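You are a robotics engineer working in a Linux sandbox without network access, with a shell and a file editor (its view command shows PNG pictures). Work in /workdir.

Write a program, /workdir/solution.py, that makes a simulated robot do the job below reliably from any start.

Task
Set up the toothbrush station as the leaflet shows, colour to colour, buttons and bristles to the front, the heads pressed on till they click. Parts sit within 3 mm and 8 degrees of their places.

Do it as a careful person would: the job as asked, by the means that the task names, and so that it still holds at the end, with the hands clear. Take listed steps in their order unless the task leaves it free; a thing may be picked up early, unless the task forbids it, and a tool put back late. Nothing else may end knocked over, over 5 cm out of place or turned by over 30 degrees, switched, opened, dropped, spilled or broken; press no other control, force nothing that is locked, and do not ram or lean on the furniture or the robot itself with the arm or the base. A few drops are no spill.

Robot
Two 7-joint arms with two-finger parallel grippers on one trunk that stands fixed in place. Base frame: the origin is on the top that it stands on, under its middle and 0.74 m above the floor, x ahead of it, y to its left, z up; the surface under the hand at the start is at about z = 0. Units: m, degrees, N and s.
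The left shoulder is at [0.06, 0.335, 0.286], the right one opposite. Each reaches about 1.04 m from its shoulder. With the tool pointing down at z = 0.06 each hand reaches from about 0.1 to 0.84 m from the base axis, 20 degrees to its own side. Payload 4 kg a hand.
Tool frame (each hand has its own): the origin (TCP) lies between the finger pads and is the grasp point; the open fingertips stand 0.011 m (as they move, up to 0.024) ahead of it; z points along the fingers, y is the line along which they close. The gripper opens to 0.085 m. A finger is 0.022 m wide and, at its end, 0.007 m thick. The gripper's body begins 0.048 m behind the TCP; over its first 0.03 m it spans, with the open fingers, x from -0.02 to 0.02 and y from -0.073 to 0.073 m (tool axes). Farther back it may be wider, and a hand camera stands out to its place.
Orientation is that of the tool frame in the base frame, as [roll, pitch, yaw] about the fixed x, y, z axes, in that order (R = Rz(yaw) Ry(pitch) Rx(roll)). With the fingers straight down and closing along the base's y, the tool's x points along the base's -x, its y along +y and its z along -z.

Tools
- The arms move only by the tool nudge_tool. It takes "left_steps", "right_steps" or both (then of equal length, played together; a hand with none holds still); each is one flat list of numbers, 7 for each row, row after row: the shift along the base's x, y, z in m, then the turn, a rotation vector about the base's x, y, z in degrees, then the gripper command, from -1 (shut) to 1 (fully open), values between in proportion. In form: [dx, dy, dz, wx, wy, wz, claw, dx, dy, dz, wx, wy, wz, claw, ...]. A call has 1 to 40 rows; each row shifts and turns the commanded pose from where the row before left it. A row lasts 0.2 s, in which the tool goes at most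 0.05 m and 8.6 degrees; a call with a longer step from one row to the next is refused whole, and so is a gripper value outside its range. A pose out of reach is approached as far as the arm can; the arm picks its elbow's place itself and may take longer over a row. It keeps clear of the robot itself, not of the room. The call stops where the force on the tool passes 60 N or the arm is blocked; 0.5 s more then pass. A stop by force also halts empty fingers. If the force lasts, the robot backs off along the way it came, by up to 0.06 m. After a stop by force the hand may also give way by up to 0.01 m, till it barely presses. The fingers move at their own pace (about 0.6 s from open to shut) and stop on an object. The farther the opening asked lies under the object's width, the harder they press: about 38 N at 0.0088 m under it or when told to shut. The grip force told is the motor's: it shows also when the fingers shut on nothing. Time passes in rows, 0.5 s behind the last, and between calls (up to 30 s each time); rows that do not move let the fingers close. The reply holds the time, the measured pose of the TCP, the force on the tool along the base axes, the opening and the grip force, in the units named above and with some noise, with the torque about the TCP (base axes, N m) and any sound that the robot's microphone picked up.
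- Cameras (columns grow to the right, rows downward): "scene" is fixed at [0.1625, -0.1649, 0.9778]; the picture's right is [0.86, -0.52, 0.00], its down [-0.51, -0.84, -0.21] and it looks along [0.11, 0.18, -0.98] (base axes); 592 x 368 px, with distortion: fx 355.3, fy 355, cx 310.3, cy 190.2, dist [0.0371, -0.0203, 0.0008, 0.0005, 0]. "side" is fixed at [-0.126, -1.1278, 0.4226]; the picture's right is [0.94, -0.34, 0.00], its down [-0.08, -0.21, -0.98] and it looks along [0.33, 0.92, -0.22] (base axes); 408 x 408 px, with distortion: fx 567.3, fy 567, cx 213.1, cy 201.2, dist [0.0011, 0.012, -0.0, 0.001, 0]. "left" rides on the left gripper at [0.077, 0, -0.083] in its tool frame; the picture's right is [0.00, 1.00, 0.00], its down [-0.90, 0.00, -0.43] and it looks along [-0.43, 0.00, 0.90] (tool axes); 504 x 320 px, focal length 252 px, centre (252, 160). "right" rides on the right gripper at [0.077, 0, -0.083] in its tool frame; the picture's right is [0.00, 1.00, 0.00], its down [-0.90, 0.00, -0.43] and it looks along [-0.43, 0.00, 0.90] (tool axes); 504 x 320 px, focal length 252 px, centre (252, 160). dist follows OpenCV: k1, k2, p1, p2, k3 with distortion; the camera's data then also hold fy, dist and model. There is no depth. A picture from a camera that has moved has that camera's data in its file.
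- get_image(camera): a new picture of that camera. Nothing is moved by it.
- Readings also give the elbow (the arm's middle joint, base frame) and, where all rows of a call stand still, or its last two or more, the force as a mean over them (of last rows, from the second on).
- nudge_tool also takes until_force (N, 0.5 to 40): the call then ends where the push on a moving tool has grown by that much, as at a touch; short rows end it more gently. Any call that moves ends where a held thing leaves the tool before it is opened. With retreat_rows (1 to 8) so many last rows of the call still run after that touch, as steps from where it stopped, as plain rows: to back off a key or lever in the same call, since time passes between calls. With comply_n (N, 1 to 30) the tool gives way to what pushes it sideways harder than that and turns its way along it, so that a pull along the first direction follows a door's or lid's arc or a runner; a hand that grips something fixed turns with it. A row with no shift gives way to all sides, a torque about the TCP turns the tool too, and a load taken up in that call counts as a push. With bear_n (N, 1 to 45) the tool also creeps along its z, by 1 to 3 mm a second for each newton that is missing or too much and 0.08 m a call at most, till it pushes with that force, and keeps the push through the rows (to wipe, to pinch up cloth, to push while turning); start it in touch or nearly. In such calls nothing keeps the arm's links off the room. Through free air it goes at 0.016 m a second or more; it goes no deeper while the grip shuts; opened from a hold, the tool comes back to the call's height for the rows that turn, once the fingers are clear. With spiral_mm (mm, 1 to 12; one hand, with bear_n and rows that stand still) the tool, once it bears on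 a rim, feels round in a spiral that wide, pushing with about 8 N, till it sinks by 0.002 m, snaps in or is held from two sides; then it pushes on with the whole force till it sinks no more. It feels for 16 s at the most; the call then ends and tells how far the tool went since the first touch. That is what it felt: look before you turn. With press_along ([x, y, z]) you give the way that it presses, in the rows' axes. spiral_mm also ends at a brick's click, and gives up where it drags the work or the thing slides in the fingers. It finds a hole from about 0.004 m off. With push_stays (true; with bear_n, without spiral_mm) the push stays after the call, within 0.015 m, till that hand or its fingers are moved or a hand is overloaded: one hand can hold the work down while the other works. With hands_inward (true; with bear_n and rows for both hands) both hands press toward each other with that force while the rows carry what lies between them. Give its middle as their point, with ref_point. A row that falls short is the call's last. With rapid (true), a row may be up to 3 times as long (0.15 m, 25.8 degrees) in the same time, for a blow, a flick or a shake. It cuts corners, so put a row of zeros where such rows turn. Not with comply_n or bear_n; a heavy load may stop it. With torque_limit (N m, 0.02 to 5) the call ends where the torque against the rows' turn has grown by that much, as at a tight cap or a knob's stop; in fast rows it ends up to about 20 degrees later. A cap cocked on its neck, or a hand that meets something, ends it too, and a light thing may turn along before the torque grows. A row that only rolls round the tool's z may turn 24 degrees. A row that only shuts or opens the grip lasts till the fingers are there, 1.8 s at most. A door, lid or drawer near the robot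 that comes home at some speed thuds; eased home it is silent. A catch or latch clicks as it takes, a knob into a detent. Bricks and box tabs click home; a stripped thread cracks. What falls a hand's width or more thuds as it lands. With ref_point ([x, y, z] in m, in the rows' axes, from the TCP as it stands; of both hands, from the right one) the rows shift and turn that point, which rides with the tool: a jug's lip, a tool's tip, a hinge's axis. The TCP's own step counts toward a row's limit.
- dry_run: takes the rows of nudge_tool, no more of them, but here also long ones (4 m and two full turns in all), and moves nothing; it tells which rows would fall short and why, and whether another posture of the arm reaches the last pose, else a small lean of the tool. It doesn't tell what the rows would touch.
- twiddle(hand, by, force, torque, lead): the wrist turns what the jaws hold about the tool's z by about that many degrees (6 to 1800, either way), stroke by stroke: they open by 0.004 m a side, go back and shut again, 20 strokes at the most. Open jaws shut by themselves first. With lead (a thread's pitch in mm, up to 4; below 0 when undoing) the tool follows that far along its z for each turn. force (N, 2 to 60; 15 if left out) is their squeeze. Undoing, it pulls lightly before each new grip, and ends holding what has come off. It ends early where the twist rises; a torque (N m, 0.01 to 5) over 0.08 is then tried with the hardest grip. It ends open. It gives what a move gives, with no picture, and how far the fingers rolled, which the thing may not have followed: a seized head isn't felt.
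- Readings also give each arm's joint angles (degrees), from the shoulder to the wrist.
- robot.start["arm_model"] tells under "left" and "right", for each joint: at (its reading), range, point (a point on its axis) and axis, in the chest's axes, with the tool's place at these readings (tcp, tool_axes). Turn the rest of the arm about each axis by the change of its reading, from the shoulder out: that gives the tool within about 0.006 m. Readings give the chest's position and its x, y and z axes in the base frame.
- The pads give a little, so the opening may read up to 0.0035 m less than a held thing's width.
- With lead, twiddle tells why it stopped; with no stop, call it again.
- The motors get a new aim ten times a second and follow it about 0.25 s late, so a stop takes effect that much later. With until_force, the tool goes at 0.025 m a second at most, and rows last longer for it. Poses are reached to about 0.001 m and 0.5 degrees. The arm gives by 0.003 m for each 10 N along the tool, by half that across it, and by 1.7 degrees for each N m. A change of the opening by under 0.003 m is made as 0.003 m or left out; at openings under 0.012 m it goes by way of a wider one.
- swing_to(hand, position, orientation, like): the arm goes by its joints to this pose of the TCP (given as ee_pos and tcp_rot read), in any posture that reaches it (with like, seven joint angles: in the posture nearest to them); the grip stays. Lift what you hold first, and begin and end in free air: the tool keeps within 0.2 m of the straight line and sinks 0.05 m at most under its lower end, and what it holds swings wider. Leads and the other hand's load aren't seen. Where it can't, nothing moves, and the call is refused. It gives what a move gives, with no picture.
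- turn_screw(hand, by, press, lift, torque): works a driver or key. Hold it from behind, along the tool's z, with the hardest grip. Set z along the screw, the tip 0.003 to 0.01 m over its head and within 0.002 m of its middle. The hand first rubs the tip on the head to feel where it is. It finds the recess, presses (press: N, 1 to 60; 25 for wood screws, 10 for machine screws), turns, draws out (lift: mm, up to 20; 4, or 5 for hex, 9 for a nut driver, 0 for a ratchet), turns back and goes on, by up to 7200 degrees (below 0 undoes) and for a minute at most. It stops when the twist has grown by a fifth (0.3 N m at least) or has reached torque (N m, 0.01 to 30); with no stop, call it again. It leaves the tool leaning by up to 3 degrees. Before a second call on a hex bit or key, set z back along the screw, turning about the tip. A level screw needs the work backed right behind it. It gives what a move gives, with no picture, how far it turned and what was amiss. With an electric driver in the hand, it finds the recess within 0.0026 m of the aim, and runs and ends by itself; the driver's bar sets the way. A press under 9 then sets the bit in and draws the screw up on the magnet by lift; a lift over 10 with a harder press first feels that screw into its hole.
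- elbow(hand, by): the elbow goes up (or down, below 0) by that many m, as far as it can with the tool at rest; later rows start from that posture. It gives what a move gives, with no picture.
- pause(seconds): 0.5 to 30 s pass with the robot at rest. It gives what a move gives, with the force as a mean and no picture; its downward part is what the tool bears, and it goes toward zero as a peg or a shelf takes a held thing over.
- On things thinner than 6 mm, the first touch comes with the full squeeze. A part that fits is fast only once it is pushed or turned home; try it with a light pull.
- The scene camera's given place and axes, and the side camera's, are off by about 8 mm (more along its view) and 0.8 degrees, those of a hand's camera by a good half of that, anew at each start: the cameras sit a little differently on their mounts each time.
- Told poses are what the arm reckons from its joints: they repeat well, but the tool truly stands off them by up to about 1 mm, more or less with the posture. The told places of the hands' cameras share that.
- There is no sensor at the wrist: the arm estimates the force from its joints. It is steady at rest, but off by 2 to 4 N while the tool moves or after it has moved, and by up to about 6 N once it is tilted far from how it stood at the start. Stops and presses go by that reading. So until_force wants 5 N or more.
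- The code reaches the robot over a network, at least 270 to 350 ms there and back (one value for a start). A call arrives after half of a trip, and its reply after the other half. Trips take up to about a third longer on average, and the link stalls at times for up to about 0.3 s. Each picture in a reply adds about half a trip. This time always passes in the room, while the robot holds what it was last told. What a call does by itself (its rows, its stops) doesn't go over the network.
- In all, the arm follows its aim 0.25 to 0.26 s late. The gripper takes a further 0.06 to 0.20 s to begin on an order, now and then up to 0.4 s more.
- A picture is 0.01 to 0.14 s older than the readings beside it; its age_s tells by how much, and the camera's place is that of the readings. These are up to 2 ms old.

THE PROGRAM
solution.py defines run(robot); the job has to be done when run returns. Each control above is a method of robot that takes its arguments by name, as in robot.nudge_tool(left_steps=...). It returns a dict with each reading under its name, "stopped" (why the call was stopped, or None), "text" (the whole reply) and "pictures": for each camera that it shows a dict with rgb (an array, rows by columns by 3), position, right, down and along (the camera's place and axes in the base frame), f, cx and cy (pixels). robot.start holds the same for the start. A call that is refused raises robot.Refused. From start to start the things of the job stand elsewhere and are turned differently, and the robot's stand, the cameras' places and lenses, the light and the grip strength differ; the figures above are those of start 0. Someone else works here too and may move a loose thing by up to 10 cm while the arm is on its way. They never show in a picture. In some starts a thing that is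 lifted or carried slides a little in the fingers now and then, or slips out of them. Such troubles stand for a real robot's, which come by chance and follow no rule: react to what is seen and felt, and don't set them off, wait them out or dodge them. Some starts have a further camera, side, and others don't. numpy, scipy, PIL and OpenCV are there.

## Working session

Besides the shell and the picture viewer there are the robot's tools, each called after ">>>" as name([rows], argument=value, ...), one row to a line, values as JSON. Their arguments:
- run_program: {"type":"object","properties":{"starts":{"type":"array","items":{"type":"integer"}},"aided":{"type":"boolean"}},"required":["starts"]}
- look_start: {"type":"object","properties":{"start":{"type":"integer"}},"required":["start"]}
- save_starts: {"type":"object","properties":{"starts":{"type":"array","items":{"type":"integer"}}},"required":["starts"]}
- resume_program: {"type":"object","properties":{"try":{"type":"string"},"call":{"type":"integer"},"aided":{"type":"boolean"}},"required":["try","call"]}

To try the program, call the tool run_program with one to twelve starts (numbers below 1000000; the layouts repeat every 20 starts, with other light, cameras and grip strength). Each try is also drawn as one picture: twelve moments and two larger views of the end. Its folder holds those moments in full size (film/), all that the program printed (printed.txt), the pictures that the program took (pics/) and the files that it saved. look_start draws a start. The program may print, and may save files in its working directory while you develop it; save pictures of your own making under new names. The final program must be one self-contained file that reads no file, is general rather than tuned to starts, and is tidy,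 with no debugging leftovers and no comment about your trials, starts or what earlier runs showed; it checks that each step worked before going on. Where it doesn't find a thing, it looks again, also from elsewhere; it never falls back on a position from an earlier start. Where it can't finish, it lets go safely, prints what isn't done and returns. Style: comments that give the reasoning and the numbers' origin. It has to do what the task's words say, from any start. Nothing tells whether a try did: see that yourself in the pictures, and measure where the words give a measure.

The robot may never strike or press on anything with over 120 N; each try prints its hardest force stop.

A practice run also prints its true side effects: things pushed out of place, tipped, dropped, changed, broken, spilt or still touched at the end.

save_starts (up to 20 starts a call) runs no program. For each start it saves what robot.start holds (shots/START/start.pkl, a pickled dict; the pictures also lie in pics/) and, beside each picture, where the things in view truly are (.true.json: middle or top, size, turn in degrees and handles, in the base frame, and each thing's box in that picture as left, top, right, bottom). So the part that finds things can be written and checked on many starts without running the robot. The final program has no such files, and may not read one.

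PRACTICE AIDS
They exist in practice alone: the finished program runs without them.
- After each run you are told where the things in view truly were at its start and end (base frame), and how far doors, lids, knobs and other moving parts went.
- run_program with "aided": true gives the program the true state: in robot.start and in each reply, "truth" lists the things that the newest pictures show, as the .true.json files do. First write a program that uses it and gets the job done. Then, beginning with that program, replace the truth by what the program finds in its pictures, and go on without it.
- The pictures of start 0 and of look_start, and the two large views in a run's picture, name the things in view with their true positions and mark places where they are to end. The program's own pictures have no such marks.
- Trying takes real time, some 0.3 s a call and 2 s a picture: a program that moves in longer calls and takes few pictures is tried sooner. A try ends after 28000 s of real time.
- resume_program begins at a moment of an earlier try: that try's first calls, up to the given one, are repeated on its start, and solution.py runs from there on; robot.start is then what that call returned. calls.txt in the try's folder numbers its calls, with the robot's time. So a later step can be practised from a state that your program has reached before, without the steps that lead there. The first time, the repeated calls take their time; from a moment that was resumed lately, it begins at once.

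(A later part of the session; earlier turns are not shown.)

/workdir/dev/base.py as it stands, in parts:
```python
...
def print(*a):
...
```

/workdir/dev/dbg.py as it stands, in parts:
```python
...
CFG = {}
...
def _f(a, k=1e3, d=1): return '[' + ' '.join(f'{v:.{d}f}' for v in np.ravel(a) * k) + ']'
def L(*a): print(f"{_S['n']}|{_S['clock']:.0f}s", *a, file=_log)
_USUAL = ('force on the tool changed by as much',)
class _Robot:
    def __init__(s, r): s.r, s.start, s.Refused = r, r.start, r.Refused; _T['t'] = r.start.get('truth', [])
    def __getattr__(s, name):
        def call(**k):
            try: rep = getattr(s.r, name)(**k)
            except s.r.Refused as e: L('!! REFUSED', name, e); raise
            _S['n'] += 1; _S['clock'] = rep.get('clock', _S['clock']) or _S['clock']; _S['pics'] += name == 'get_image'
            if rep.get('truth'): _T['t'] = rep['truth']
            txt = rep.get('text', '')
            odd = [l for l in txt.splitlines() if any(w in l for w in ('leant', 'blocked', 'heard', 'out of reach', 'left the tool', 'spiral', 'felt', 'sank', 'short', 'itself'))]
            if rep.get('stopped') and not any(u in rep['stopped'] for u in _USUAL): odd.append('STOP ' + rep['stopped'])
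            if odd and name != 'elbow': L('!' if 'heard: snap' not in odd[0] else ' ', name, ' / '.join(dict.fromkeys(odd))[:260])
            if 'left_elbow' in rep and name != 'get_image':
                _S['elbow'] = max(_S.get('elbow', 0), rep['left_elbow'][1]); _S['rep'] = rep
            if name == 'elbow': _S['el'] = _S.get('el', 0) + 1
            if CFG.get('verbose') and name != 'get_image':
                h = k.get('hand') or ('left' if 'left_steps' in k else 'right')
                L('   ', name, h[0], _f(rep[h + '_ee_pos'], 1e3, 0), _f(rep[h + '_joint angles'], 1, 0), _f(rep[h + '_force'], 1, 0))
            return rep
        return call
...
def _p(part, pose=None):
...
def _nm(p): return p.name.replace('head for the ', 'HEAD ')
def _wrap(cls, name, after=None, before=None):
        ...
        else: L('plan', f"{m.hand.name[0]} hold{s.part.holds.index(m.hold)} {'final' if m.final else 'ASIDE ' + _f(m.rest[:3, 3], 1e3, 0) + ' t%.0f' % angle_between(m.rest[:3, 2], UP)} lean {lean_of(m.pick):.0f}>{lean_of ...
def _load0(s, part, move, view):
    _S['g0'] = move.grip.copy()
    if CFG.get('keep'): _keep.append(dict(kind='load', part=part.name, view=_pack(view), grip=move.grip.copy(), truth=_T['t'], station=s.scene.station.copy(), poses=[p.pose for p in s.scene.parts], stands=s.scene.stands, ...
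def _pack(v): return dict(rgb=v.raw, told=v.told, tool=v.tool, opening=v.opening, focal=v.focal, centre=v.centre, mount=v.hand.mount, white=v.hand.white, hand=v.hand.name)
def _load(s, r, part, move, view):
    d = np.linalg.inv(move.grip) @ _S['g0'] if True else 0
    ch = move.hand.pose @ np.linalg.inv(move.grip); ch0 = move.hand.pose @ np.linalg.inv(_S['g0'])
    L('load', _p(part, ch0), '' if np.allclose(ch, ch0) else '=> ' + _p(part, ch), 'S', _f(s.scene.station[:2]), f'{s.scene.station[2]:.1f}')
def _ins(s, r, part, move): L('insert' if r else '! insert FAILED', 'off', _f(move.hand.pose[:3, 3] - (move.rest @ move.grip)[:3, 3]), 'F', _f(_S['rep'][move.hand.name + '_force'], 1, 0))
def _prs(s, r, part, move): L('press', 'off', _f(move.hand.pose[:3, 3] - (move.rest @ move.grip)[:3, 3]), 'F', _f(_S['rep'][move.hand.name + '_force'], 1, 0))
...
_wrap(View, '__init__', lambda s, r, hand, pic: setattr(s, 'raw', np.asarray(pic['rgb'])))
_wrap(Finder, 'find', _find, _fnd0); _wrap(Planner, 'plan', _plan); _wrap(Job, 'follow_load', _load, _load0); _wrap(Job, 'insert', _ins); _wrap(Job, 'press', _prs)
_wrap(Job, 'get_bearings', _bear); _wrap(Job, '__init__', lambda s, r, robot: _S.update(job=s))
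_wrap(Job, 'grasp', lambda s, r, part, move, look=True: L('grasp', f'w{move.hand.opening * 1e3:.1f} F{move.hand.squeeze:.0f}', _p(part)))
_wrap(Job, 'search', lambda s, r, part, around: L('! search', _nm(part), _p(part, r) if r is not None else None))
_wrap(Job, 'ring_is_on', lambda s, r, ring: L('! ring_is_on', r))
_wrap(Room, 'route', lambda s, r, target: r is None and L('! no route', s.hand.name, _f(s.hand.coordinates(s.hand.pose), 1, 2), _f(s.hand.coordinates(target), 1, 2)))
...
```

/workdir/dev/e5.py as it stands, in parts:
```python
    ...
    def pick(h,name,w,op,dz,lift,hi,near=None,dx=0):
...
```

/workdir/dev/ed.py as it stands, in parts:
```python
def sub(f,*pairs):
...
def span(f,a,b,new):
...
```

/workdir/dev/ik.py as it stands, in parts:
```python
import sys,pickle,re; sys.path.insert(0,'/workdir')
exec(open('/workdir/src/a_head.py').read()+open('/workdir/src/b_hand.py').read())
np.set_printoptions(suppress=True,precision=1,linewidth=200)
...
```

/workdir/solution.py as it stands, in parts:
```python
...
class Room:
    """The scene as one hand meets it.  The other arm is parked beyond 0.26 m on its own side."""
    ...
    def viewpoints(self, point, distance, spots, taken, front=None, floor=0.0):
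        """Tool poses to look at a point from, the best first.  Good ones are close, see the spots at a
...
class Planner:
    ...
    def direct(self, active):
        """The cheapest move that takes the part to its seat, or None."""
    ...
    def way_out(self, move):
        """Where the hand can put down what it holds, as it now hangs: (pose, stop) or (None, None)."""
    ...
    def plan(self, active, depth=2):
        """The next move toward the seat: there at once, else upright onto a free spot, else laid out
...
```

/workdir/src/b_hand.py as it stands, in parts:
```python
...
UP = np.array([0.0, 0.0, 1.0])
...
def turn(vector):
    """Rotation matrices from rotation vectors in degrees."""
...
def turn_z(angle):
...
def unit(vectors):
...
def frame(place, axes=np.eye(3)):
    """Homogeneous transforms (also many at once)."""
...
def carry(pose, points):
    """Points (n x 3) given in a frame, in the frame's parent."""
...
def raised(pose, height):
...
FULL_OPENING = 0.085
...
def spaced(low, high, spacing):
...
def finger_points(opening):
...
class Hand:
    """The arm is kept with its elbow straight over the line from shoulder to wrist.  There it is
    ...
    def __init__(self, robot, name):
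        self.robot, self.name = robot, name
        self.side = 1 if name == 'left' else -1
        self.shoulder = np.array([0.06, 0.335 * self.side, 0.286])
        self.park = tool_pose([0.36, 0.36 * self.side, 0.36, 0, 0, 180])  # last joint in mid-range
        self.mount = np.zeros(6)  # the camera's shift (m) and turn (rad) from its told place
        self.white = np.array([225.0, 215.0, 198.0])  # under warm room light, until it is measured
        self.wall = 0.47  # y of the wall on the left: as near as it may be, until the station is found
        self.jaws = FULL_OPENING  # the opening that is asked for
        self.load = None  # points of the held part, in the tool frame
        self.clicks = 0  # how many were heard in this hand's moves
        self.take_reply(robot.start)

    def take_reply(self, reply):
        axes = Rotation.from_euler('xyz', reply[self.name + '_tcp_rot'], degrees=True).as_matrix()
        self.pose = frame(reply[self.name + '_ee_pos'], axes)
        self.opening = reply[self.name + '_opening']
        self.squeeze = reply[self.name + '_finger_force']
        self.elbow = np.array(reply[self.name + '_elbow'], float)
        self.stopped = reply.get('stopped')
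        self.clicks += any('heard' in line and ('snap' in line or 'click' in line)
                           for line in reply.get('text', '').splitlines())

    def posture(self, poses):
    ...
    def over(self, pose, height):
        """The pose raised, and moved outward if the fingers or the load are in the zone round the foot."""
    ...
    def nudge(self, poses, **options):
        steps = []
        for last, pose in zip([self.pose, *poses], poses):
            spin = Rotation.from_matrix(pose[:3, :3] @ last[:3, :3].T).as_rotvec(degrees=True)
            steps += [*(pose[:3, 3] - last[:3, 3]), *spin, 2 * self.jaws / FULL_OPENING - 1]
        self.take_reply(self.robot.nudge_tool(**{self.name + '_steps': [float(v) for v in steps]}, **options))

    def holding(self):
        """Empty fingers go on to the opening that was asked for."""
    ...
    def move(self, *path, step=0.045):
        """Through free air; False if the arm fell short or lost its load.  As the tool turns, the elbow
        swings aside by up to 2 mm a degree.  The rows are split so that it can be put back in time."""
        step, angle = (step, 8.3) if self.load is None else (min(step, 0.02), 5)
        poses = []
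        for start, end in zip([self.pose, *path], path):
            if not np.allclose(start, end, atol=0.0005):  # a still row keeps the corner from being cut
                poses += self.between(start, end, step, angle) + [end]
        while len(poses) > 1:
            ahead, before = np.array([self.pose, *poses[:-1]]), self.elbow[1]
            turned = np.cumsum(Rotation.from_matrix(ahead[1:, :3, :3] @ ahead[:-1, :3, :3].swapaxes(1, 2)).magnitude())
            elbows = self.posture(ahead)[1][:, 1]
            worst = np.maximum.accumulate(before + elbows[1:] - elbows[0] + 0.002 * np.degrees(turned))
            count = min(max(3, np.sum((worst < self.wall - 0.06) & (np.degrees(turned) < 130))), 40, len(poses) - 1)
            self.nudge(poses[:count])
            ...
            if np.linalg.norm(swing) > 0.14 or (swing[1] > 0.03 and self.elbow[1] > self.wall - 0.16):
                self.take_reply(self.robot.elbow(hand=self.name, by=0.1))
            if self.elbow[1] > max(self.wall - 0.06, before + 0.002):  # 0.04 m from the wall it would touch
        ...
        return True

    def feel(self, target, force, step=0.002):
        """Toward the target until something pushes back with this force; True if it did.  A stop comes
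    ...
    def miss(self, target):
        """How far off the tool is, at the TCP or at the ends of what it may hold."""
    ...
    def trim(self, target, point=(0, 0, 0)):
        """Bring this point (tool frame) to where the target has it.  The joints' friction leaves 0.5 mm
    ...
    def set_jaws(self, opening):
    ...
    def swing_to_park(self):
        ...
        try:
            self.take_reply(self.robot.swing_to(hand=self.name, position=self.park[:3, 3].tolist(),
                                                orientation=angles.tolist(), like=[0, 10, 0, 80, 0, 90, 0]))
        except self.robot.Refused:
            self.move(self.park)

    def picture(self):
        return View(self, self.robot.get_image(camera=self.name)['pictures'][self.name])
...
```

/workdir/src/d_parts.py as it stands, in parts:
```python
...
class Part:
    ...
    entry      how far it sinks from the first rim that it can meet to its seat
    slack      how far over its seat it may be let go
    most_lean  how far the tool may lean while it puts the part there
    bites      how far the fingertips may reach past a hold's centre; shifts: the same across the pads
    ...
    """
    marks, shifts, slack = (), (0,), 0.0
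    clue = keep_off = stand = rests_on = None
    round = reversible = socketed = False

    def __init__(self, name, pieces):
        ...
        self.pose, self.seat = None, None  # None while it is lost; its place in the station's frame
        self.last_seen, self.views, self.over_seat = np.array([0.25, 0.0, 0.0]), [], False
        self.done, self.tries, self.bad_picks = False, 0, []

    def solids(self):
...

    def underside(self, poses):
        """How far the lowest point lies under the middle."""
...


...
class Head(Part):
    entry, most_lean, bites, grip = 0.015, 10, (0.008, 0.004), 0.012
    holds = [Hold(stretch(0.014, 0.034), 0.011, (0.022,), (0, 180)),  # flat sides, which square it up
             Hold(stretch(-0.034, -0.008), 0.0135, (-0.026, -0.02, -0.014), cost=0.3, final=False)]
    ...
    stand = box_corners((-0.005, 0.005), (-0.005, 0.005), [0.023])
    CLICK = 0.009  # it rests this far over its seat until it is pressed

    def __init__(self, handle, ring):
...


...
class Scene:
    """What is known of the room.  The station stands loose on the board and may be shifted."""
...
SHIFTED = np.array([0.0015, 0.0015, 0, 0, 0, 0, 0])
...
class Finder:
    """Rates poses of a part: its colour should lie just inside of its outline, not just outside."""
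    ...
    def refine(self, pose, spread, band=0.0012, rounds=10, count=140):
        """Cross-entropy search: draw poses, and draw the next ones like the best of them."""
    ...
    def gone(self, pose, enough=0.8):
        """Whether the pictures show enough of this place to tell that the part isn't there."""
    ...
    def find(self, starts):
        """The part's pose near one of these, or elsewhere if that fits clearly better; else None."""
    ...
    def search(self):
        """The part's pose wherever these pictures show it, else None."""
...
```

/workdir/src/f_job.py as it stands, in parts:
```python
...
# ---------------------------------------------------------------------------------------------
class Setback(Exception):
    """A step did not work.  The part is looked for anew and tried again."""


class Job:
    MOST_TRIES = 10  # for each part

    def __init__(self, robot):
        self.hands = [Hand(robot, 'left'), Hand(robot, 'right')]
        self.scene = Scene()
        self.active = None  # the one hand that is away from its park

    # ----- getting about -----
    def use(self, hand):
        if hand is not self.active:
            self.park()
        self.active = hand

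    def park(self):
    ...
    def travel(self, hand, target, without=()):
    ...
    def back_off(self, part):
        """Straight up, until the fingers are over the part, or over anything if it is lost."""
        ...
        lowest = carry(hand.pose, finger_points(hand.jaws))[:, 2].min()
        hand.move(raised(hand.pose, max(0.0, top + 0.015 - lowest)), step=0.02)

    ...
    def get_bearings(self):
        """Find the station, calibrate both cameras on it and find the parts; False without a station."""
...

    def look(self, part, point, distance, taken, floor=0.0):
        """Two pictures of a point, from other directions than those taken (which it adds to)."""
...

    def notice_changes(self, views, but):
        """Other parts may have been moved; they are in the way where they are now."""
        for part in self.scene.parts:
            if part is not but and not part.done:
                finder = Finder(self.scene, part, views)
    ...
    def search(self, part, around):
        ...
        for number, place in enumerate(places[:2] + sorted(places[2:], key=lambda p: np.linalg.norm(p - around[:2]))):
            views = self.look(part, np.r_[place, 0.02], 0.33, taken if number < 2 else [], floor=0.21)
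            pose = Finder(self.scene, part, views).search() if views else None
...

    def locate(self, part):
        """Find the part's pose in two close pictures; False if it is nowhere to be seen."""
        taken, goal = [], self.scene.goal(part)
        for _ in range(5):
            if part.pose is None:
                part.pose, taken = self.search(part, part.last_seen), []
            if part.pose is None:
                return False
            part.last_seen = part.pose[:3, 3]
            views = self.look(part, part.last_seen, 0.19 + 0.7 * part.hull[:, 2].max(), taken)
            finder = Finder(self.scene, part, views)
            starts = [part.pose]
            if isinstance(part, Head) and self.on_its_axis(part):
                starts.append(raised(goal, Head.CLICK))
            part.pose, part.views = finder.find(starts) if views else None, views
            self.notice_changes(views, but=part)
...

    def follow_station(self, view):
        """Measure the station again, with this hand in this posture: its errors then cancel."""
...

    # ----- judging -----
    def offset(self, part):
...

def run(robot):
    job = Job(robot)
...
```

```bash
cd /workdir; cp -r src dev/src_pre016; cat > /tmp/e1.py <<'EOF'
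exec(open('/workdir/dev/ed.py').read())
sub('b_hand.py',
"""        self.clicks = 0  # how many were heard in this hand's moves
""","""        self.clicked = False  # whether a click was heard since the last grasp
""",
"""        self.clicks += any('heard' in line and ('snap' in line or 'click' in line)
                           for line in reply.get('text', '').splitlines())
""","""        self.clicked |= any('heard' in line and ('snap' in line or 'click' in line)
                            for line in reply.get('text', '').splitlines())

    def call(self, control, **arguments):
        \"\"\"A call that is refused moves nothing, and counts as stopped.\"\"\"
        try:
            self.take_reply(control(**arguments))
        except self.robot.Refused:
            self.stopped = 'refused'
""",
"""        self.take_reply(self.robot.nudge_tool(**{self.name + '_steps': [float(v) for v in steps]}, **options))
""","""        self.call(self.robot.nudge_tool, **{self.name + '_steps': [float(v) for v in steps]}, **options)
""",
"""self.take_reply(self.robot.elbow(hand=self.name, by=0.1))""","""self.call(self.robot.elbow, hand=self.name, by=0.1)""",
"""        try:
            self.take_reply(self.robot.swing_to(hand=self.name, position=self.park[:3, 3].tolist(),
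                                                orientation=angles.tolist(), like=[0, 10, 0, 80, 0, 90, 0]))
        except self.robot.Refused:
            self.move(self.park)
""","""        self.call(self.robot.swing_to, hand=self.name, position=self.park[:3, 3].tolist(),
                  orientation=angles.tolist(), like=[0, 10, 0, 80, 0, 90, 0])
        if self.stopped:
            self.move(self.park)
""")
sub('d_parts.py',
"""    slack      how far over its seat it may be let go
""","""    slack      how far over its seat it may be let go; proud: how far over it it rests till it is pressed
""",
"""    marks, shifts, slack = (), (0,), 0.0
""","""    marks, shifts, slack, proud = (), (0,), 0.0, 0.0
""",
"""        self.last_seen, self.views, self.over_seat = np.array([0.25, 0.0, 0.0]), [], False
        self.done, self.tries, self.bad_picks = False, 0, []
""","""        self.last_seen, self.views = np.array([0.25, 0.0, 0.0]), []
        self.on_shaft = False  # whether it may be on its shaft
        self.pressed, self.done, self.tries, self.bad_picks = False, False, 0, []
""",
"""    entry, most_lean, bites, grip = 0.015, 10, (0.008, 0.004), 0.012
""","""    entry, proud, most_lean, bites, grip = 0.015, 0.009, 10, (0.008, 0.004), 0.012
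""",
"""    CLICK = 0.009  # it rests this far over its seat until it is pressed
""","")
span('f_job.py','class Setback','    # ----- getting about','''class Setback(Exception):
    """A step did not work.  The part is looked for anew and tried again."""


class Missed(Setback):
    """The fingers closed on nothing."""


class Job:
    MOST_TRIES = 12  # for each part; it takes two to four if nothing goes wrong

    def __init__(self, robot):
        self.hands = [Hand(robot, 'left'), Hand(robot, 'right')]
        self.scene = Scene()
        self.active = None  # the one hand that is away from its park

''')
sub('f_job.py',
"""hand.move(raised(hand.pose, max(0.0, top + 0.015 - lowest)), step=0.02)""","""hand.move(hand.over(hand.pose, max(0.0, top + 0.015 - lowest)), step=0.02)""")
span('f_job.py','    def look(self','    def notice_changes','''    def look(self, point, distance, taken, part=None):
        """Two pictures of a point, from other directions than those taken (which it adds to).  They are
        to show the part; without one they are taken from over all things, known or not."""
        spots, front, floor = point[None], None, 0.21
        if part is not None:
            spots = carry(part.pose, np.outer(spaced(-0.5, 0.9, 0.3), UP) * part.hull[:, 2].max())
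            front, floor = None if part.round else -part.pose[:3, 0], 0.0
        near = self.hands[0] if point[1] > 0 else self.hands[1]
        hands = [self.active or near] if abs(point[1]) < 0.16 else []
        views = []
        for hand in hands + [near]:
            for _ in range(2 - len(views)):
                seeing = Room(self.scene, hand, [part]).viewpoints(point, distance, spots, taken, None if views else front, floor)
                if any(self.travel(hand, pose) for pose in seeing[:4]):
                    hand.set_jaws(FULL_OPENING)
                    views.append(hand.picture())
                    taken.append(unit(views[-1].eye - point))
        return views

    def look_closely(self, part, taken):
        """The part's pose in two close pictures of where it is thought to be, else None."""
        part.last_seen = part.pose[:3, 3]
        part.views = self.look(part.last_seen, 0.19 + 0.7 * part.hull[:, 2].max(), taken, part)
        return Finder(self.scene, part, part.views).find([part.pose]) if part.views else None

''')
sub('f_job.py',
"""            if part is not but and not part.done:""","""            if part is not but and not part.done and not part.on_shaft:""",
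"""self.look(part, np.r_[place, 0.02], 0.33, taken if number < 2 else [], floor=0.21)""","""self.look(np.r_[place, 0.02], 0.33, taken if number < 2 else [])""")
span('f_job.py','    def locate(self','    def follow_station','''    def locate(self, part):
        """Bring the part's pose up to date; False if it is nowhere to be seen."""
        taken = []
        for _ in range(5):
            if part.pose is None:
                part.pose, taken = self.search(part, part.last_seen), []
            if part.pose is None:
                return False
            part.pose = self.look_closely(part, taken)
            self.notice_changes(part.views, but=part)
            if part.pose is not None and len(part.views) > 1 and np.linalg.norm(part.pose[:3, 3] - part.last_seen) < 0.03:
                return True
        return False

''')
span('f_job.py','    # ----- judging','def run(robot)','''    def review(self):
        """Look the station over: it may have been shifted, and what stood in it may be gone."""
        views = self.look(np.r_[self.scene.station[:2], 0.06], 0.36, [])
        for view in views:
            self.follow_station(view)
        for part in self.scene.parts:
            if part.done and part.socketed:
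                part.done = not Finder(self.scene, part, views).gone(self.scene.goal(part))
            elif part.done and not part.rests_on.done:
                part.done, part.on_shaft = False, True

    # ----- judging -----
    def offset(self, part, pose):
        return np.linalg.inv(self.scene.goal(part)) @ pose

    def on_its_axis(self, part, pose):
        offset = self.offset(part, pose)
        return np.linalg.norm(offset[:2, 3]) < 0.005 and abs(offset[2, 3]) < 0.014 and offset[2, 2] > 0.98

    def in_place(self, part):
        """Socket, hole and shaft centre a part and a socket squares it, so what is left to see is that
        it is all the way down (to half a head's click) and faces the front."""
        offset = self.offset(part, part.pose)
        return self.on_its_axis(part, part.pose) and offset[2, 3] < Head.proud / 2 and (part.round or offset[0, 0] > 0.93)

    # ----- handling -----
    def grasp(self, part, move):
        hand = move.hand
        self.use(hand)
        hand.set_jaws(move.opening)
        lowest = carry(move.pick, finger_points(move.opening))[:, 2].min()
        height = carry(part.pose, part.hull)[:, 2].max() + 0.02 - lowest
        if not self.travel(hand, hand.over(move.pick, height)):
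            part.bad_picks.append(move.pick)
            raise Setback('the hand did not get over it')
        if not part.on_shaft:  # the last look is by the hand that takes it, as late as can be
            view = hand.picture()
            if Finder(self.scene, part, [view]).gone(part.pose, 0.3):
                part.bad_picks.append(move.pick)
                raise Setback('it is no longer where it was')
            pose = Finder(self.scene, part, part.views + [view] * 2).refine(part.pose, SHIFTED, rounds=6)
            part.pose, move.pick = pose, frame(pose[:3, 3] - part.pose[:3, 3]) @ move.pick
        touched = hand.feel(move.pick, 8, step=0.004)
        if touched and hand.miss(move.pick) < 0.003:  # the fingertips are on the ground
            move.pick = raised(move.pick, hand.pose[2, 3] - move.pick[2, 3] + 0.001)
        elif touched:
            part.bad_picks.append(move.pick)
            raise Setback('the fingers met something on the way down')
        if not hand.trim(move.pick):
            part.bad_picks.append(move.pick)
            raise Setback('the arm fell short')
        hand.set_jaws(move.hold.width - 0.01)  # 9 mm under the width gives the full squeeze
        held = hand.holding()
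        if not held or abs(hand.opening - move.hold.width) > (0.003 if move.final else 0.006):
            hand.set_jaws(move.opening)
            part.bad_picks.append(move.pick)
            raise Setback('it sat wrongly between the fingers') if held else Missed('the fingers closed on nothing')
        # The pads centre and square the part; in their plane it stays as it lay.
        error = np.linalg.inv(move.grip) @ np.linalg.inv(part.pose) @ hand.pose
        roll = Rotation.from_matrix(error[:3, :3]).as_rotvec(degrees=True)
        move.grip = move.grip @ frame(error[:3, 3] * [1, 0, 1], turn(roll * [0, 1, 0]))
        hand.load, hand.clicked = carry(np.linalg.inv(move.grip), part.skin[::7]), False

    def check_hold(self, part, move):
        """Keep the held part's pose up to date; a Setback if it has left the fingers."""
        hand = move.hand
        part.pose = hand.pose @ np.linalg.inv(move.grip)
        part.last_seen = part.pose[:3, 3]
        if not hand.holding():
            over_seat = np.linalg.norm(self.offset(part, part.pose)[:2, 3]) < 0.012
            part.pose = raised(self.scene.goal(part), part.proud) if over_seat else None
            part.on_shaft, hand.load = over_seat and not part.socketed, None
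            hand.set_jaws(move.release)
            raise Setback('it slipped out of the fingers')

    def release(self, part, move):
        part.pose = move.hand.pose @ np.linalg.inv(move.grip)
        move.hand.load = None
        move.hand.set_jaws(move.release)
        self.back_off(part)

    def carry_over(self, part, move, height):
        arrived = self.travel(move.hand, move.hand.over(move.rest @ move.grip, height), without=[part])
        self.check_hold(part, move)
        return arrived

    def set_down(self, part, move):
        """Onto a free spot, until it is borne."""
        if self.carry_over(part, move, move.stop + 0.012):
            move.hand.feel(raised(move.rest @ move.grip, -0.008), 6, step=0.0015)
            self.check_hold(part, move)
            self.release(part, move)
            return True
        return False

    def put_away(self, part, move, start):
        """Get rid of a part that can't go on: onto a free spot, else back, else just down."""
        rest, stop = Planner(self.scene, [move.hand], part).way_out(move)
        for move.rest, move.stop in ([] if rest is None else [(rest, stop)]) + [(start, 0.0)]:
            if self.set_down(part, move):
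                return
        move.hand.feel(raised(move.hand.pose, -0.3), 6, step=0.004)
        self.release(part, move)

    def aim(self, part, move):
        """Hold the part just over its seat, as the station is seen from there; False if it can't be."""
        hand, scene = move.hand, self.scene
        for _ in range(3):
            if not self.carry_over(part, move, part.entry + 0.02):
                return False
            before, relative = move.rest, np.linalg.inv(scene.frame) @ move.rest
            self.follow_station(hand.picture())
            move.rest = scene.frame @ relative
            if np.linalg.norm(move.rest[:3, 3] - before[:3, 3]) < 0.005:
                lower_end = np.linalg.inv(move.rest @ move.grip) @ raised(move.rest, -part.underside(move.rest))[:, 3]
                hand.trim(raised(move.rest @ move.grip, part.entry + 0.005), lower_end[:3])
                self.check_hold(part, move)
                return True
        return False

    def insert(self, part, move):
        """Lower the part past the socket's rim or the shaft's tip; False if it would not go."""
        hand = move.hand
        rim = (part.entry + max(move.stop, part.proud)) / 2  # a touch higher than this is on the rim
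        for spiral in (5, 10):
            if not self.aim(part, move):
                return False
            place = move.rest @ move.grip
            touched = hand.feel(raised(place, -0.009), 7)
            self.check_hold(part, move)
            if not touched:  # there is nothing under it
                return False
            if hand.pose[2, 3] - place[2, 3] > rim:
                hand.nudge([hand.pose] * 2, bear_n=10, spiral_mm=spiral, press_along=[0, 0, -1])
                self.check_hold(part, move)
            if hand.pose[2, 3] - place[2, 3] < rim:
                return True
        return False

    def press(self, part, move):
        """Press a head till it clicks.  That takes up to 45 N, under which the arm gives by 14 mm."""
        hand = move.hand
        if not hand.clicked:
            hand.feel(raised(move.rest @ move.grip, -0.025), 38)
        if not hand.clicked and hand.holding():
            hand.nudge([hand.pose] * 10, bear_n=45, press_along=[0, 0, -1])
        part.pressed = True

    def finish(self, part, move):
        """Let go of a part in its seat.  A ring that was held on its shaft is captive, and a head that
        clicked is home.  The rest get a look."""
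        if isinstance(part, Head):
            self.press(part, move)
        self.release(part, move)
        part.pose = self.scene.goal(part)
        part.done = isinstance(part, Ring) or (isinstance(part, Head) and move.hand.clicked)
        part.on_shaft = not part.socketed

    def bring(self, part):
        """Take a part to its seat, or a step on the way there."""
        move, start = Planner(self.scene, self.hands, part).plan(self.active), part.pose
        if move is None:
            part.tries += 2
            raise Setback('there is no room for the fingers')
        self.grasp(part, move)
        if not (self.insert if move.final else self.set_down)(part, move):
            part.bad_picks.append(move.pick)
            self.put_away(part, move, start)
            self.review()
            raise Setback('it did not get there')
        if move.final:
            self.finish(part, move)

    def try_shaft(self, part):
        """A ring hardly shows on a handle of its colour, nor a white head over the station, but the
        fingers feel them.  A head is never lifted from there, for it may take the handle along."""
        goal = self.scene.goal(part)
        part.pose = raised(goal, part.proud)
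        seen = self.look_closely(part, []) if isinstance(part, Head) else None
        if seen is not None and self.on_its_axis(part, seen):
            yaw = np.degrees(np.arctan2(seen[1, 0], seen[0, 0]))
            part.pose = frame(np.r_[goal[:2, 3], seen[2, 3]], turn_z(yaw))
            part.done = part.pressed and self.in_place(part)
        if not part.done:
            move = Planner(self.scene, self.hands, part).direct(self.active)
            if move is None:
                raise Setback('there is no room for the fingers')
            try:
                self.grasp(part, move)
            except Missed:
                part.pose, part.on_shaft, part.pressed, part.last_seen = None, False, False, goal[:3, 3]
                raise
            if not part.round:  # bristles to the front
                move.hand.move(raised(move.rest @ move.grip, part.pose[2, 3] - goal[2, 3]))
            self.finish(part, move)

    def advance(self, part):
        """One look at a part and, unless it is in its place, one move."""
        if not part.on_shaft:
            if not self.locate(part):
                part.tries += 3  # the search has been long
                part.on_shaft = not part.socketed
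                raise Setback('it was not to be seen')
            part.done = part.socketed and self.in_place(part)
            part.on_shaft = not part.socketed and self.on_its_axis(part, part.pose)
        if part.on_shaft:
            self.try_shaft(part)
        elif not part.done:
            self.bring(part)

    def next_part(self):
        """The first in the leaflet's order that can be worked on, or None."""
        return next((part for part in self.scene.parts if not part.done and part.tries < self.MOST_TRIES
                     and (part.socketed or part.rests_on.done)), None)

    def run(self):
        """Returns what is not done."""
        if not self.get_bearings():
            return ['the station was not found']
        while self.next_part():
            for part in iter(self.next_part, None):
                part.tries += 1
                try:
                    self.advance(part)
                except Setback as setback:
                    print(f'{part.name}: {setback}')
                    if self.active is not None:
                        self.back_off(part)
            self.review()
        return [part.name for part in self.scene.parts if not part.done]


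''')
D='/workdir/dev/dbg.py'
span(D,'def _load0','def _pack','''def _load0(s, view):
    if 'cur' not in _S: return
    part, move = _S['cur']
    if CFG.get('keep'): _keep.append(dict(kind='load', part=part.name, view=_pack(view), grip=move.grip.copy(), truth=_T['t'], station=s.scene.station.copy(), poses=[p.pose for p in s.scene.parts], stands=s.scene.stands, board=s.scene.board))
''')
span(D,'def _load(s','def _ins','''def _load(s, r, view):
    part, move = _S.get('cur', (None, None))
    if part is None or move.hand.load is None: L('station', _f(s.scene.station[:2]), f'{s.scene.station[2]:.1f}')
    else: L('load', _p(part, move.hand.pose @ np.linalg.inv(move.grip)), 'S', _f(s.scene.station[:2]), f'{s.scene.station[2]:.1f}')
''')
sub(D,"_wrap(Job, 'follow_load', _load, _load0); _wrap(Job, 'insert', _ins)","_wrap(Job, 'follow_station', _load, _load0); _wrap(Job, 'insert', _ins, lambda s, part, move: _S.update(cur=(part, move)))",
"lambda s, r, part, move, look=True:","lambda s, r, part, move:",
"_wrap(Job, 'ring_is_on', lambda s, r, ring: L('! ring_is_on', r))","_wrap(Job, 'try_shaft', lambda s, r, part: L('! try_shaft', _nm(part), part.done), lambda s, part: L('! try_shaft begins', _nm(part)))\n_wrap(Job, 'review', lambda s, r: L('review', ''.join('01'[bool(p.done)] for p in s.scene.parts)))",
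"            if rep.get('truth'): _T['t'] = rep['truth']\n","""            if rep.get('truth'): _T['t'] = rep['truth']; _moved(rep['truth'])
            if _S['clock'] > CFG.get('limit', 1700): raise RuntimeError('time limit')
""",
"class _Robot:","""_K = {}
def _moved(truth):
    rep = _S.get('rep')
    for t in truth:
        c = np.array(t.get('centre', t.get('top', [0, 0, 0]))); old = _K.setdefault(t['name'], [])
        d = min([np.linalg.norm(c - o) for o in old], default=0)
        if d > .002 or not old: old.append(c)
        if d > .002 and rep and min(np.linalg.norm(c[:2] - rep[h + '_ee_pos'][:2]) for h in ('left', 'right')) > .0 and not (_S.get('held') and _S['held'] in t['name']): L('  ~moved', t['name'], _f(c, 1e3, 0), f"by {d * 1e3:.0f} t{t.get('tilt')}")
class _Robot:""",
"_T['t'] = r.start.get('truth', [])","_T['t'] = r.start.get('truth', []); _moved(_T['t'])",
"_wrap(Job, 'search',","_wrap(Job, 'grasp', lambda s, r, part, move: _S.update(held='head' if isinstance(part, Head) else 'timer' if isinstance(part, Timer) else part.name.replace(' ', ' brush ')))\n_wrap(Job, 'search',")
EOF
python3 /tmp/e1.py && dev/mk.sh "dict(keep=1)" && python3 -m pyflakes solution.py 2>/dev/null | head; grep -n 'CLICK\|over_seat\|heard\|clicks' src/*.py; grep -n '"name"' shots/0/pics/*scene*.true.json dev/shots/0/pics/*scene*.true.json 2>/dev/null | head -20; python3 --version
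```

```text
src/b_hand.py:154:        self.clicked = False  # whether a click was heard since the last grasp
src/b_hand.py:164:        self.clicked |= any('heard' in line and ('snap' in line or 'click' in line)
src/f_job.py:242:            over_seat = np.linalg.norm(self.offset(part, part.pose)[:2, 3]) < 0.012
src/f_job.py:243:            part.pose = raised(self.scene.goal(part), part.proud) if over_seat else None
src/f_job.py:244:            part.on_shaft, hand.load = over_seat and not part.socketed, None
src/f_job.py:313:        """Press a head till it clicks.  That takes up to 45 N, under which the arm gives by 14 mm."""
shots/0/pics/000_scene.true.json:1:{"time_s": 0.0, "things": [{"name": "blue brush handle", "centre": [0.37, 0.09, 0.084], "size": [0.027, 0.023, 0.15], "yaw": -90.0, "tilt": 0, "foot_top_z": [0.009, 0.159], "box": [320, 126, 331, 151]}, {"name": "blue brush ring", "centre": [0.153, 0.085, 0.005], "size": [0.019, 0.019, 0.009], "yaw": -23.0, "tilt": 180, "foot_top_z": [0.0, 0.009], "box": [257, 183, 263, 189]}, {"name": "orange brush handle", "centre": [0.37, 0.22, 0.084], "size": [0.027, 0.023, 0.15], "yaw": -90.0, "tilt": 0, "foot_top_z": [0.009, 0.159], "box": [296, 84, 306, 114]}, {"name": "orange brush ring", "centre": [0.194, -0.071, 0.014], "size": [0.019, 0.019, 0.009], "yaw": -56.0, "tilt": 0, "foot_top_z": [0.009, 0.018], "box": [298, 222, 304, 230]}, {"name": "pink brush handle", "centre": [0.37, 0.155, 0.084], "size": [0.027, 0.023, 0.15], "yaw": -90.0, "tilt": 0, "foot_top_z": [0.009, 0.159], "box": [309, 105, 319, 132]}, {"name": "pink brush ring", "centre": [0.201, -0.131, 0.014], "size": [0.019, 0.019, 0.009], "yaw": 56.0, "tilt": 0, "foot_top_z": [0.009, 0.018], "box": [311, 240, 318, 247]}, {"name": "sand timer", "centre": [0.247, -0.215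, 0.047], "size": [0.024, 0.024, 0.076], "yaw": 74.0, "tilt": 0, "foot_top_z": [0.009, 0.085], "box": [341, 257, 353, 267]}, {"name": "sonic brush head", "centre": [0.362, -0.235, 0.044], "size": [0.014, 0.02, 0.07], "yaw": -90.0, "tilt": 0, "foot_top_z": [0.009, 0.079], "box": [383, 241, 394, 248]}, {"name": "sonic brush head", "centre": [0.362, -0.295, 0.044], "size": [0.014, 0.02, 0.07], "yaw": -90.0, "tilt": 0, "foot_top_z": [0.009, 0.079], "box": [396, 262, 407, 269]}, {"name": "sonic brush head", "centre": [0.362, -0.355, 0.044], "size": [0.014, 0.02, 0.07], "yaw": -90.0, "tilt": 0, "foot_top_z": [0.009, 0.079], "box": [409, 282, 422, 291]}, {"name": "toothbrush leaflet", "centre": [0.58, 0.029, 0.133], "size": [0.42, 0.193, 0.265], "yaw": -87.0, "tilt": 0, "foot_top_z": [0.0, 0.265], "box": [329, 5, 492, 190]}, {"name": "toothbrush station", "centre": [0.3, -0.07, 0.021], "size": [0.216, 0.09, 0.024], "yaw": -90.0, "tilt": 0, "foot_top_z": [0.009, 0.033], "box": [300, 164, 369, 247]}, {"name": "green work board", "centre": [0.31, -0.07, 0.012], "size": [0.66, 0.28, 0.023], "yaw": -90.0, "tilt": 0, "foot_top_z": [0.0, 0.023], "box": [235, 86, 448, 341]}]}
Python 3.13.15
```

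```bash
cd /workdir; cat dev/k.py; cat dev/ik.py; cat dev/t7.py; ls runs | tail -8; ls runs/014_start0 | head -20; head -c 1500 runs/014_start0/calls.txt
```

```text
exec(open('/workdir/dev/off.py').read())
import json
def unpack(d):
    h=FH(d['hand']); h.mount,h.white,h.pose,h.opening=d['mount'],d['white'],d['tool'],d['opening']
    v=View(h,dict(rgb=d['rgb'],right=d['told'][:3,0],down=d['told'][:3,1],along=d['told'][:3,2],position=d['told'][:3,3],f=d['focal'],cx=d['centre'][0]+.5,cy=d['centre'][1]+.5)); v.raw=d['rgb']; return v
def scene_of(k):
    sc=Scene(); sc.set_station(k['station']); sc.stands=k['stands'] if 'board' in k else [carry(sc.frame,s) for s in k['stands']]
    if 'board' in k: sc.board=k['board']
    for p,q in zip(sc.parts,k['poses']): p.pose=q
    return sc,[p for p in sc.parts if p.name==k['part']][0]
def draw(v,part,pose,sc=None,col=None,r=50,z=4):
    im=np.ascontiguousarray(v.raw[...,::-1]).astype(np.uint8)
    if col: e=v.evidence(col); im=np.dstack([np.where(np.isnan(e),c,np.clip(e,0,1)*255) for c in(90,0,0)]).astype(np.uint8)
    c=v.project(pose[None,:3,3])[0].round().astype(int); im=cv2.copyMakeBorder(im,r,r,r,r,0); c=np.clip(c,0,[503,319])
    im=cv2.resize(im[c[1]:c[1]+2*r,c[0]:c[0]+2*r],None,fx=z,fy=z,interpolation=cv2.INTER_NEAREST)
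    eye=carry(np.linalg.inv(pose),v.eye[None])
    for pc in part.pieces:
        if pc.colour:
            for u in v.project(carry(pose,pc.outline(eye)[0][0])): cv2.circle(im,tuple(((u-c+r+.5)*z).round().astype(int).tolist()),2,(0,0,255),-1)
    return im
def from_pic(f,mount,white,opening):
    j=json.load(open(f+'.json')); j['rgb']=cv2.imread(f+'.png')[...,::-1]; h=FH('x'); h.mount,h.white,h.opening=mount,white,opening
    cam=frame(j['position'],np.array([j['right'],j['down'],j['along']]).T); h.pose=cam@np.linalg.inv(frame(CAMERA_PLACE,np.array([[0,1,0],[-.9026,0,-.4305],[-.4305,0,.9026]]).T))
    v=View(h,j); v.raw=j['rgb']; return v
import sys,pickle,re; sys.path.insert(0,'/workdir')
exec(open('/workdir/src/a_head.py').read()+open('/workdir/src/b_hand.py').read())
np.set_printoptions(suppress=True,precision=1,linewidth=200)
st=pickle.load(open('/workdir/shots/8/start.pkl','rb'))
def fk(m,q):
    T=np.eye(4); P=[];A=[]
    for p,a,d in zip(np.array(m['point']),np.array(m['axis']),q-np.array(m['at'])):
        a=a/np.linalg.norm(a); P.append(carry(T,p[None])[0]); A.append(T[:3,:3]@a); R=turn(a*d); T=T@frame(p-R@p,R)
    T=T@frame(m['tcp'],np.array(m['tool_axes']).T); T[2,3]+=.2857; P=np.array(P)+[0,0,.2857]; A=np.array(A)
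    return T,np.r_[np.cross(A,T[:3,3]-P).T,A.T],P
def track(m,q,path,W):
    for G in path:
        for _ in range(3):
            T,J,_=fk(m,q); e=np.r_[G[:3,3]-T[:3,3],Rotation.from_matrix(G[:3,:3]@T[:3,:3].T).as_rotvec()]
            q=q+np.degrees(W*(np.linalg.pinv(J*W)@e))
    return q
d=pickle.load(open('/workdir/runs/011_start8/data.pkl','rb'))['views']; L=open('/workdir/runs/011_start8/log.txt').read().strip().split('\n')
Q=[np.array(eval(l[l.rindex('['):])) for l in L]
for i in (1,2,3,4,5,7,8,9,10,11):
    n=d[i]['hand']; h=Hand(type('R',(),dict(start=st))(),n); m=st['arm_model'][n]
    q=track(m,Q[i-1],h.between(d[i-1]['pose'],d[i]['pose'],.02,4),np.ones(7)); print(n,Q[i],q-Q[i])
# offline planner test on the true layouts
exec(open('/workdir/dev/off.py').read())
import re
st=pickle.load(open('/workdir/shots/8/start.pkl','rb'))
Rb=type('R',(),dict(start=st))()
def layout(n):
    b=open('/workdir/dev/tr.txt').read().split('--- ')[1+n].strip().split('\n')[1:]
    T=[(m[1],np.array(eval(m[2])),float(m[4]),float(m[5])) for m in (re.match(r'\s*(.*?) (\[.*?\]) (\[.*?\]) (\S+) (\S+)',l) for l in b)]
    sc=Scene(); S=[t for t in T if 'station' in t[0]][0][1]; sc.set_station([S[0],S[1],0]); hs=list(sc.heads)
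    for name,c,yaw,tilt in T:
        if 'head' in name: p=hs.pop(0); p.pose=frame(c+[.0035,0,0])
        elif 'handle' in name or 'ring' in name or 'timer' in name:
            p=[p for p in sc.parts if p.name==name.replace(' brush','')][0]; R=np.eye(3)
            if 0<tilt<180: R=turn([0,-tilt,0]) if not (n==10 and 'timer' in name) else turn([tilt,0,0])
            if 'ring' in name and tilt==90: R=turn_z(yaw)@R
            p.pose=frame(c,R)
            if tilt in(0,90,180): p.pose=raised(p.pose,-sc.ground().gap(p.pose,p.hull))
        else: continue
        if p.stand is not None: sc.stands.append(p.stand+np.r_[p.pose[:2,3],0])
    return sc
def say(m,p):
    h=m.hand; a=h.coordinates(m.pick); b=h.coordinates(m.rest@m.grip)
    return f"{h.name[0]}{p.holds.index(m.hold)}{'' if m.final else '*'} {lean_of(m.pick):.0f}/{a[5]:.0f}>{lean_of(m.rest@m.grip):.0f}/{b[5]:.0f} c{getattr(m,'total',m.cost):.1f}"
if __name__=='__main__':
  for n in map(int,sys.argv[1:]):
    sc=layout(n); H=[Hand(Rb,'left'),Hand(Rb,'right')]; act=H[0]; H[0].wall=sc.wall; out=[]; t0=time.time()
    for p in sc.parts:
        for k in range(3):
            m=Planner(sc,H,p).plan(act)
            if m is None: out.append(p.name+' NONE'); break
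            act=h=m.hand; h.pose=m.pick; h.jaws=m.hold.width; h.load=carry(np.linalg.inv(m.grip),p.skin[::7])
            r=Room(sc,h,[p]).route(h.over(m.rest@m.grip,p.entry+.008)); h.load=None
            out.append(say(m,p)+(' NOROUTE' if r is None else f' z{r[0][2,3]-m.pick[2,3]:.2f}')); p.pose=m.rest
            if m.final: break
    print(n,f'{time.time()-t0:.0f}s',' | '.join(out),flush=True)
011_start8
012_start3
013_start0
014_start0
014_start10
014_start3
014_start8
015_start3
calls.txt
film
film.png
keep.pkl
log.txt
pics
printed.txt
solution.py
1 1.3 s nudge_tool
2 9.1 s swing_to
3 10.6 s nudge_tool
4 18.7 s swing_to
5 20.2 s nudge_tool
6 20.7 s get_image
7 23.0 s nudge_tool
8 24.9 s elbow
9 25.3 s get_image
10 30.5 s nudge_tool
11 32.8 s elbow
12 33.2 s get_image
13 36.5 s nudge_tool
14 36.9 s get_image
15 40.2 s nudge_tool
16 40.5 s get_image
17 43.8 s nudge_tool
18 44.3 s get_image
19 50.2 s nudge_tool
20 51.9 s nudge_tool
21 53.5 s nudge_tool
22 53.9 s get_image
23 56.5 s nudge_tool
24 56.9 s get_image
25 60.2 s nudge_tool
26 62.8 s elbow
27 63.2 s get_image
28 66.5 s nudge_tool
29 67.0 s get_image
30 70.3 s nudge_tool
31 70.8 s get_image
32 74.0 s nudge_tool
33 74.5 s get_image
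34 106.9 s nudge_tool
35 108.2 s nudge_tool
36 108.6 s get_image
37 112.8 s nudge_tool
38 115.5 s elbow
39 116.9 s nudge_tool
40 117.3 s get_image
41 122.0 s nudge_tool
42 125.5 s nudge_tool
43 125.9 s get_image
44 127.6 s nudge_tool
45 128.8 s nudge_tool
46 130.0 s nudge_tool
47 133.7 s nudge_tool
48 134.8 s nudge_tool
49 135.9 s nudge_tool
50 137.0 s nudge_tool
51 138.7 s nudge_tool
52 144.1 s nudge_tool
53 144.5 s get_image
54 146.3 s nudge_tool
55 147.4 s nudge_tool
56 148.6 s nudge_tool
57 152.5 s nudge_tool
58 154.3 s nudge_tool
59 156.1 s nudge_tool
60 161.8 s nudge_tool
61 163.5 s nudge_tool
62 163.9 s get_image
63 168.3 s nudge_tool
64 169.6 s nudge_tool
65 170.0 s get_image
66 175.2 s nudge_tool
67 177.3 s nudge_tool
68 177.7 s get_image
69 181.9 s nudge_tool
70 183.2 s nudge_tool
71 183.6 s get_image
72 188.4 s nudge_tool
73 1
```

>>> run_program(starts=[3,8], aided=true)

```text
start 3: the program ran to its end; ended at 667 s after 278 calls; force stops 0; side effects: none; picture: runs/016_start3/film.png
truly, at the start (base frame, m): blue brush handle middle [0.32, 0.19, 0.084], turned -90.0 degrees; blue brush ring middle [0.098, 0.399, 0.005], turned -4.0 degrees; orange brush handle middle [0.32, 0.32, 0.084], turned -90.0 degrees; orange brush ring middle [0.175, 0.118, 0.014], turned 105.0 degrees; pink brush handle middle [0.32, 0.255, 0.084], turned -90.0 degrees; pink brush ring middle [0.167, 0.289, 0.014], turned 171.0 degrees; sand timer middle [0.181, -0.245, 0.047], turned -173.0 degrees; sonic brush head middle [0.312, -0.135, 0.044], turned -90.0 degrees; sonic brush head middle [0.312, -0.195, 0.044], turned -90.0 degrees; sonic brush head middle [0.312, -0.255, 0.044], turned -90.0 degrees; toothbrush leaflet middle [0.534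, 0.024, 0.133], turned -90.0 degrees; toothbrush station middle [0.25, 0.03, 0.021], turned -90.0 degrees; green work board middle [0.26, 0.03, 0.012], turned -90.0 degrees
truly, at the end (base frame, m): blue brush handle middle [0.25, 0.098, 0.092], turned -90.0 degrees; blue brush ring middle [0.25, 0.099, 0.147], turned -8.0 degrees; orange brush handle middle [0.25, 0.046, 0.092], turned -90.0 degrees; orange brush ring middle [0.25, 0.047, 0.147], turned 85.0 degrees; pink brush handle middle [0.25, -0.006, 0.092], turned -89.0 degrees; pink brush ring middle [0.25, -0.006, 0.147], turned 175.0 degrees; sand timer middle [0.251, -0.053, 0.055], turned 114.0 degrees; sonic brush head middle [0.247, -0.006, 0.187], turned -91.0 degrees; sonic brush head middle [0.248, 0.046, 0.187], turned -90.0 degrees; sonic brush head middle [0.248, 0.098, 0.187], turned -91.0 degrees
The station is set up.

start 8: the program ran to its end; ended at 714 s after 284 calls; force stops 0; side effects: none; picture: runs/016_start8/film.png
truly, at the start (base frame, m): blue brush handle middle [0.37, 0.14, 0.084], turned -90.0 degrees; blue brush ring middle [0.195, 0.284, 0.014], turned 14.0 degrees; orange brush handle middle [0.37, 0.27, 0.084], turned -90.0 degrees; orange brush ring middle [0.187, 0.032, 0.014], turned -7.0 degrees; pink brush handle middle [0.37, 0.205, 0.084], turned -90.0 degrees; pink brush ring middle [0.211, 0.151, 0.014], turned 102.0 degrees; sand timer middle [0.122, -0.015, 0.012], turned 86.0 degrees; sonic brush head middle [0.362, -0.185, 0.044], turned -90.0 degrees; sonic brush head middle [0.362, -0.245, 0.044], turned -90.0 degrees; sonic brush head middle [0.362, -0.305, 0.044], turned -90.0 degrees; toothbrush leaflet middle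 [0.573, -0.041, 0.133], turned -92.0 degrees; toothbrush station middle [0.3, -0.02, 0.021], turned -90.0 degrees; green work board middle [0.31, -0.02, 0.012], turned -90.0 degrees
truly, at the end (base frame, m): blue brush handle middle [0.3, 0.048, 0.092], turned -90.0 degrees; blue brush ring middle [0.3, 0.048, 0.147], turned 19.0 degrees; orange brush handle middle [0.3, -0.004, 0.092], turned -90.0 degrees; orange brush ring middle [0.3, -0.004, 0.147], turned -9.0 degrees; pink brush handle middle [0.3, -0.056, 0.092], turned -90.0 degrees; pink brush ring middle [0.3, -0.057, 0.148], turned 98.0 degrees; sand timer middle [0.3, -0.103, 0.055], turned 50.0 degrees; sonic brush head middle [0.297, -0.056, 0.187], turned -90.0 degrees; sonic brush head middle [0.297, -0.004, 0.187], turned -90.0 degrees; sonic brush head middle [0.298, 0.048, 0.187], turned -90.0 degrees
The station is set up.
```

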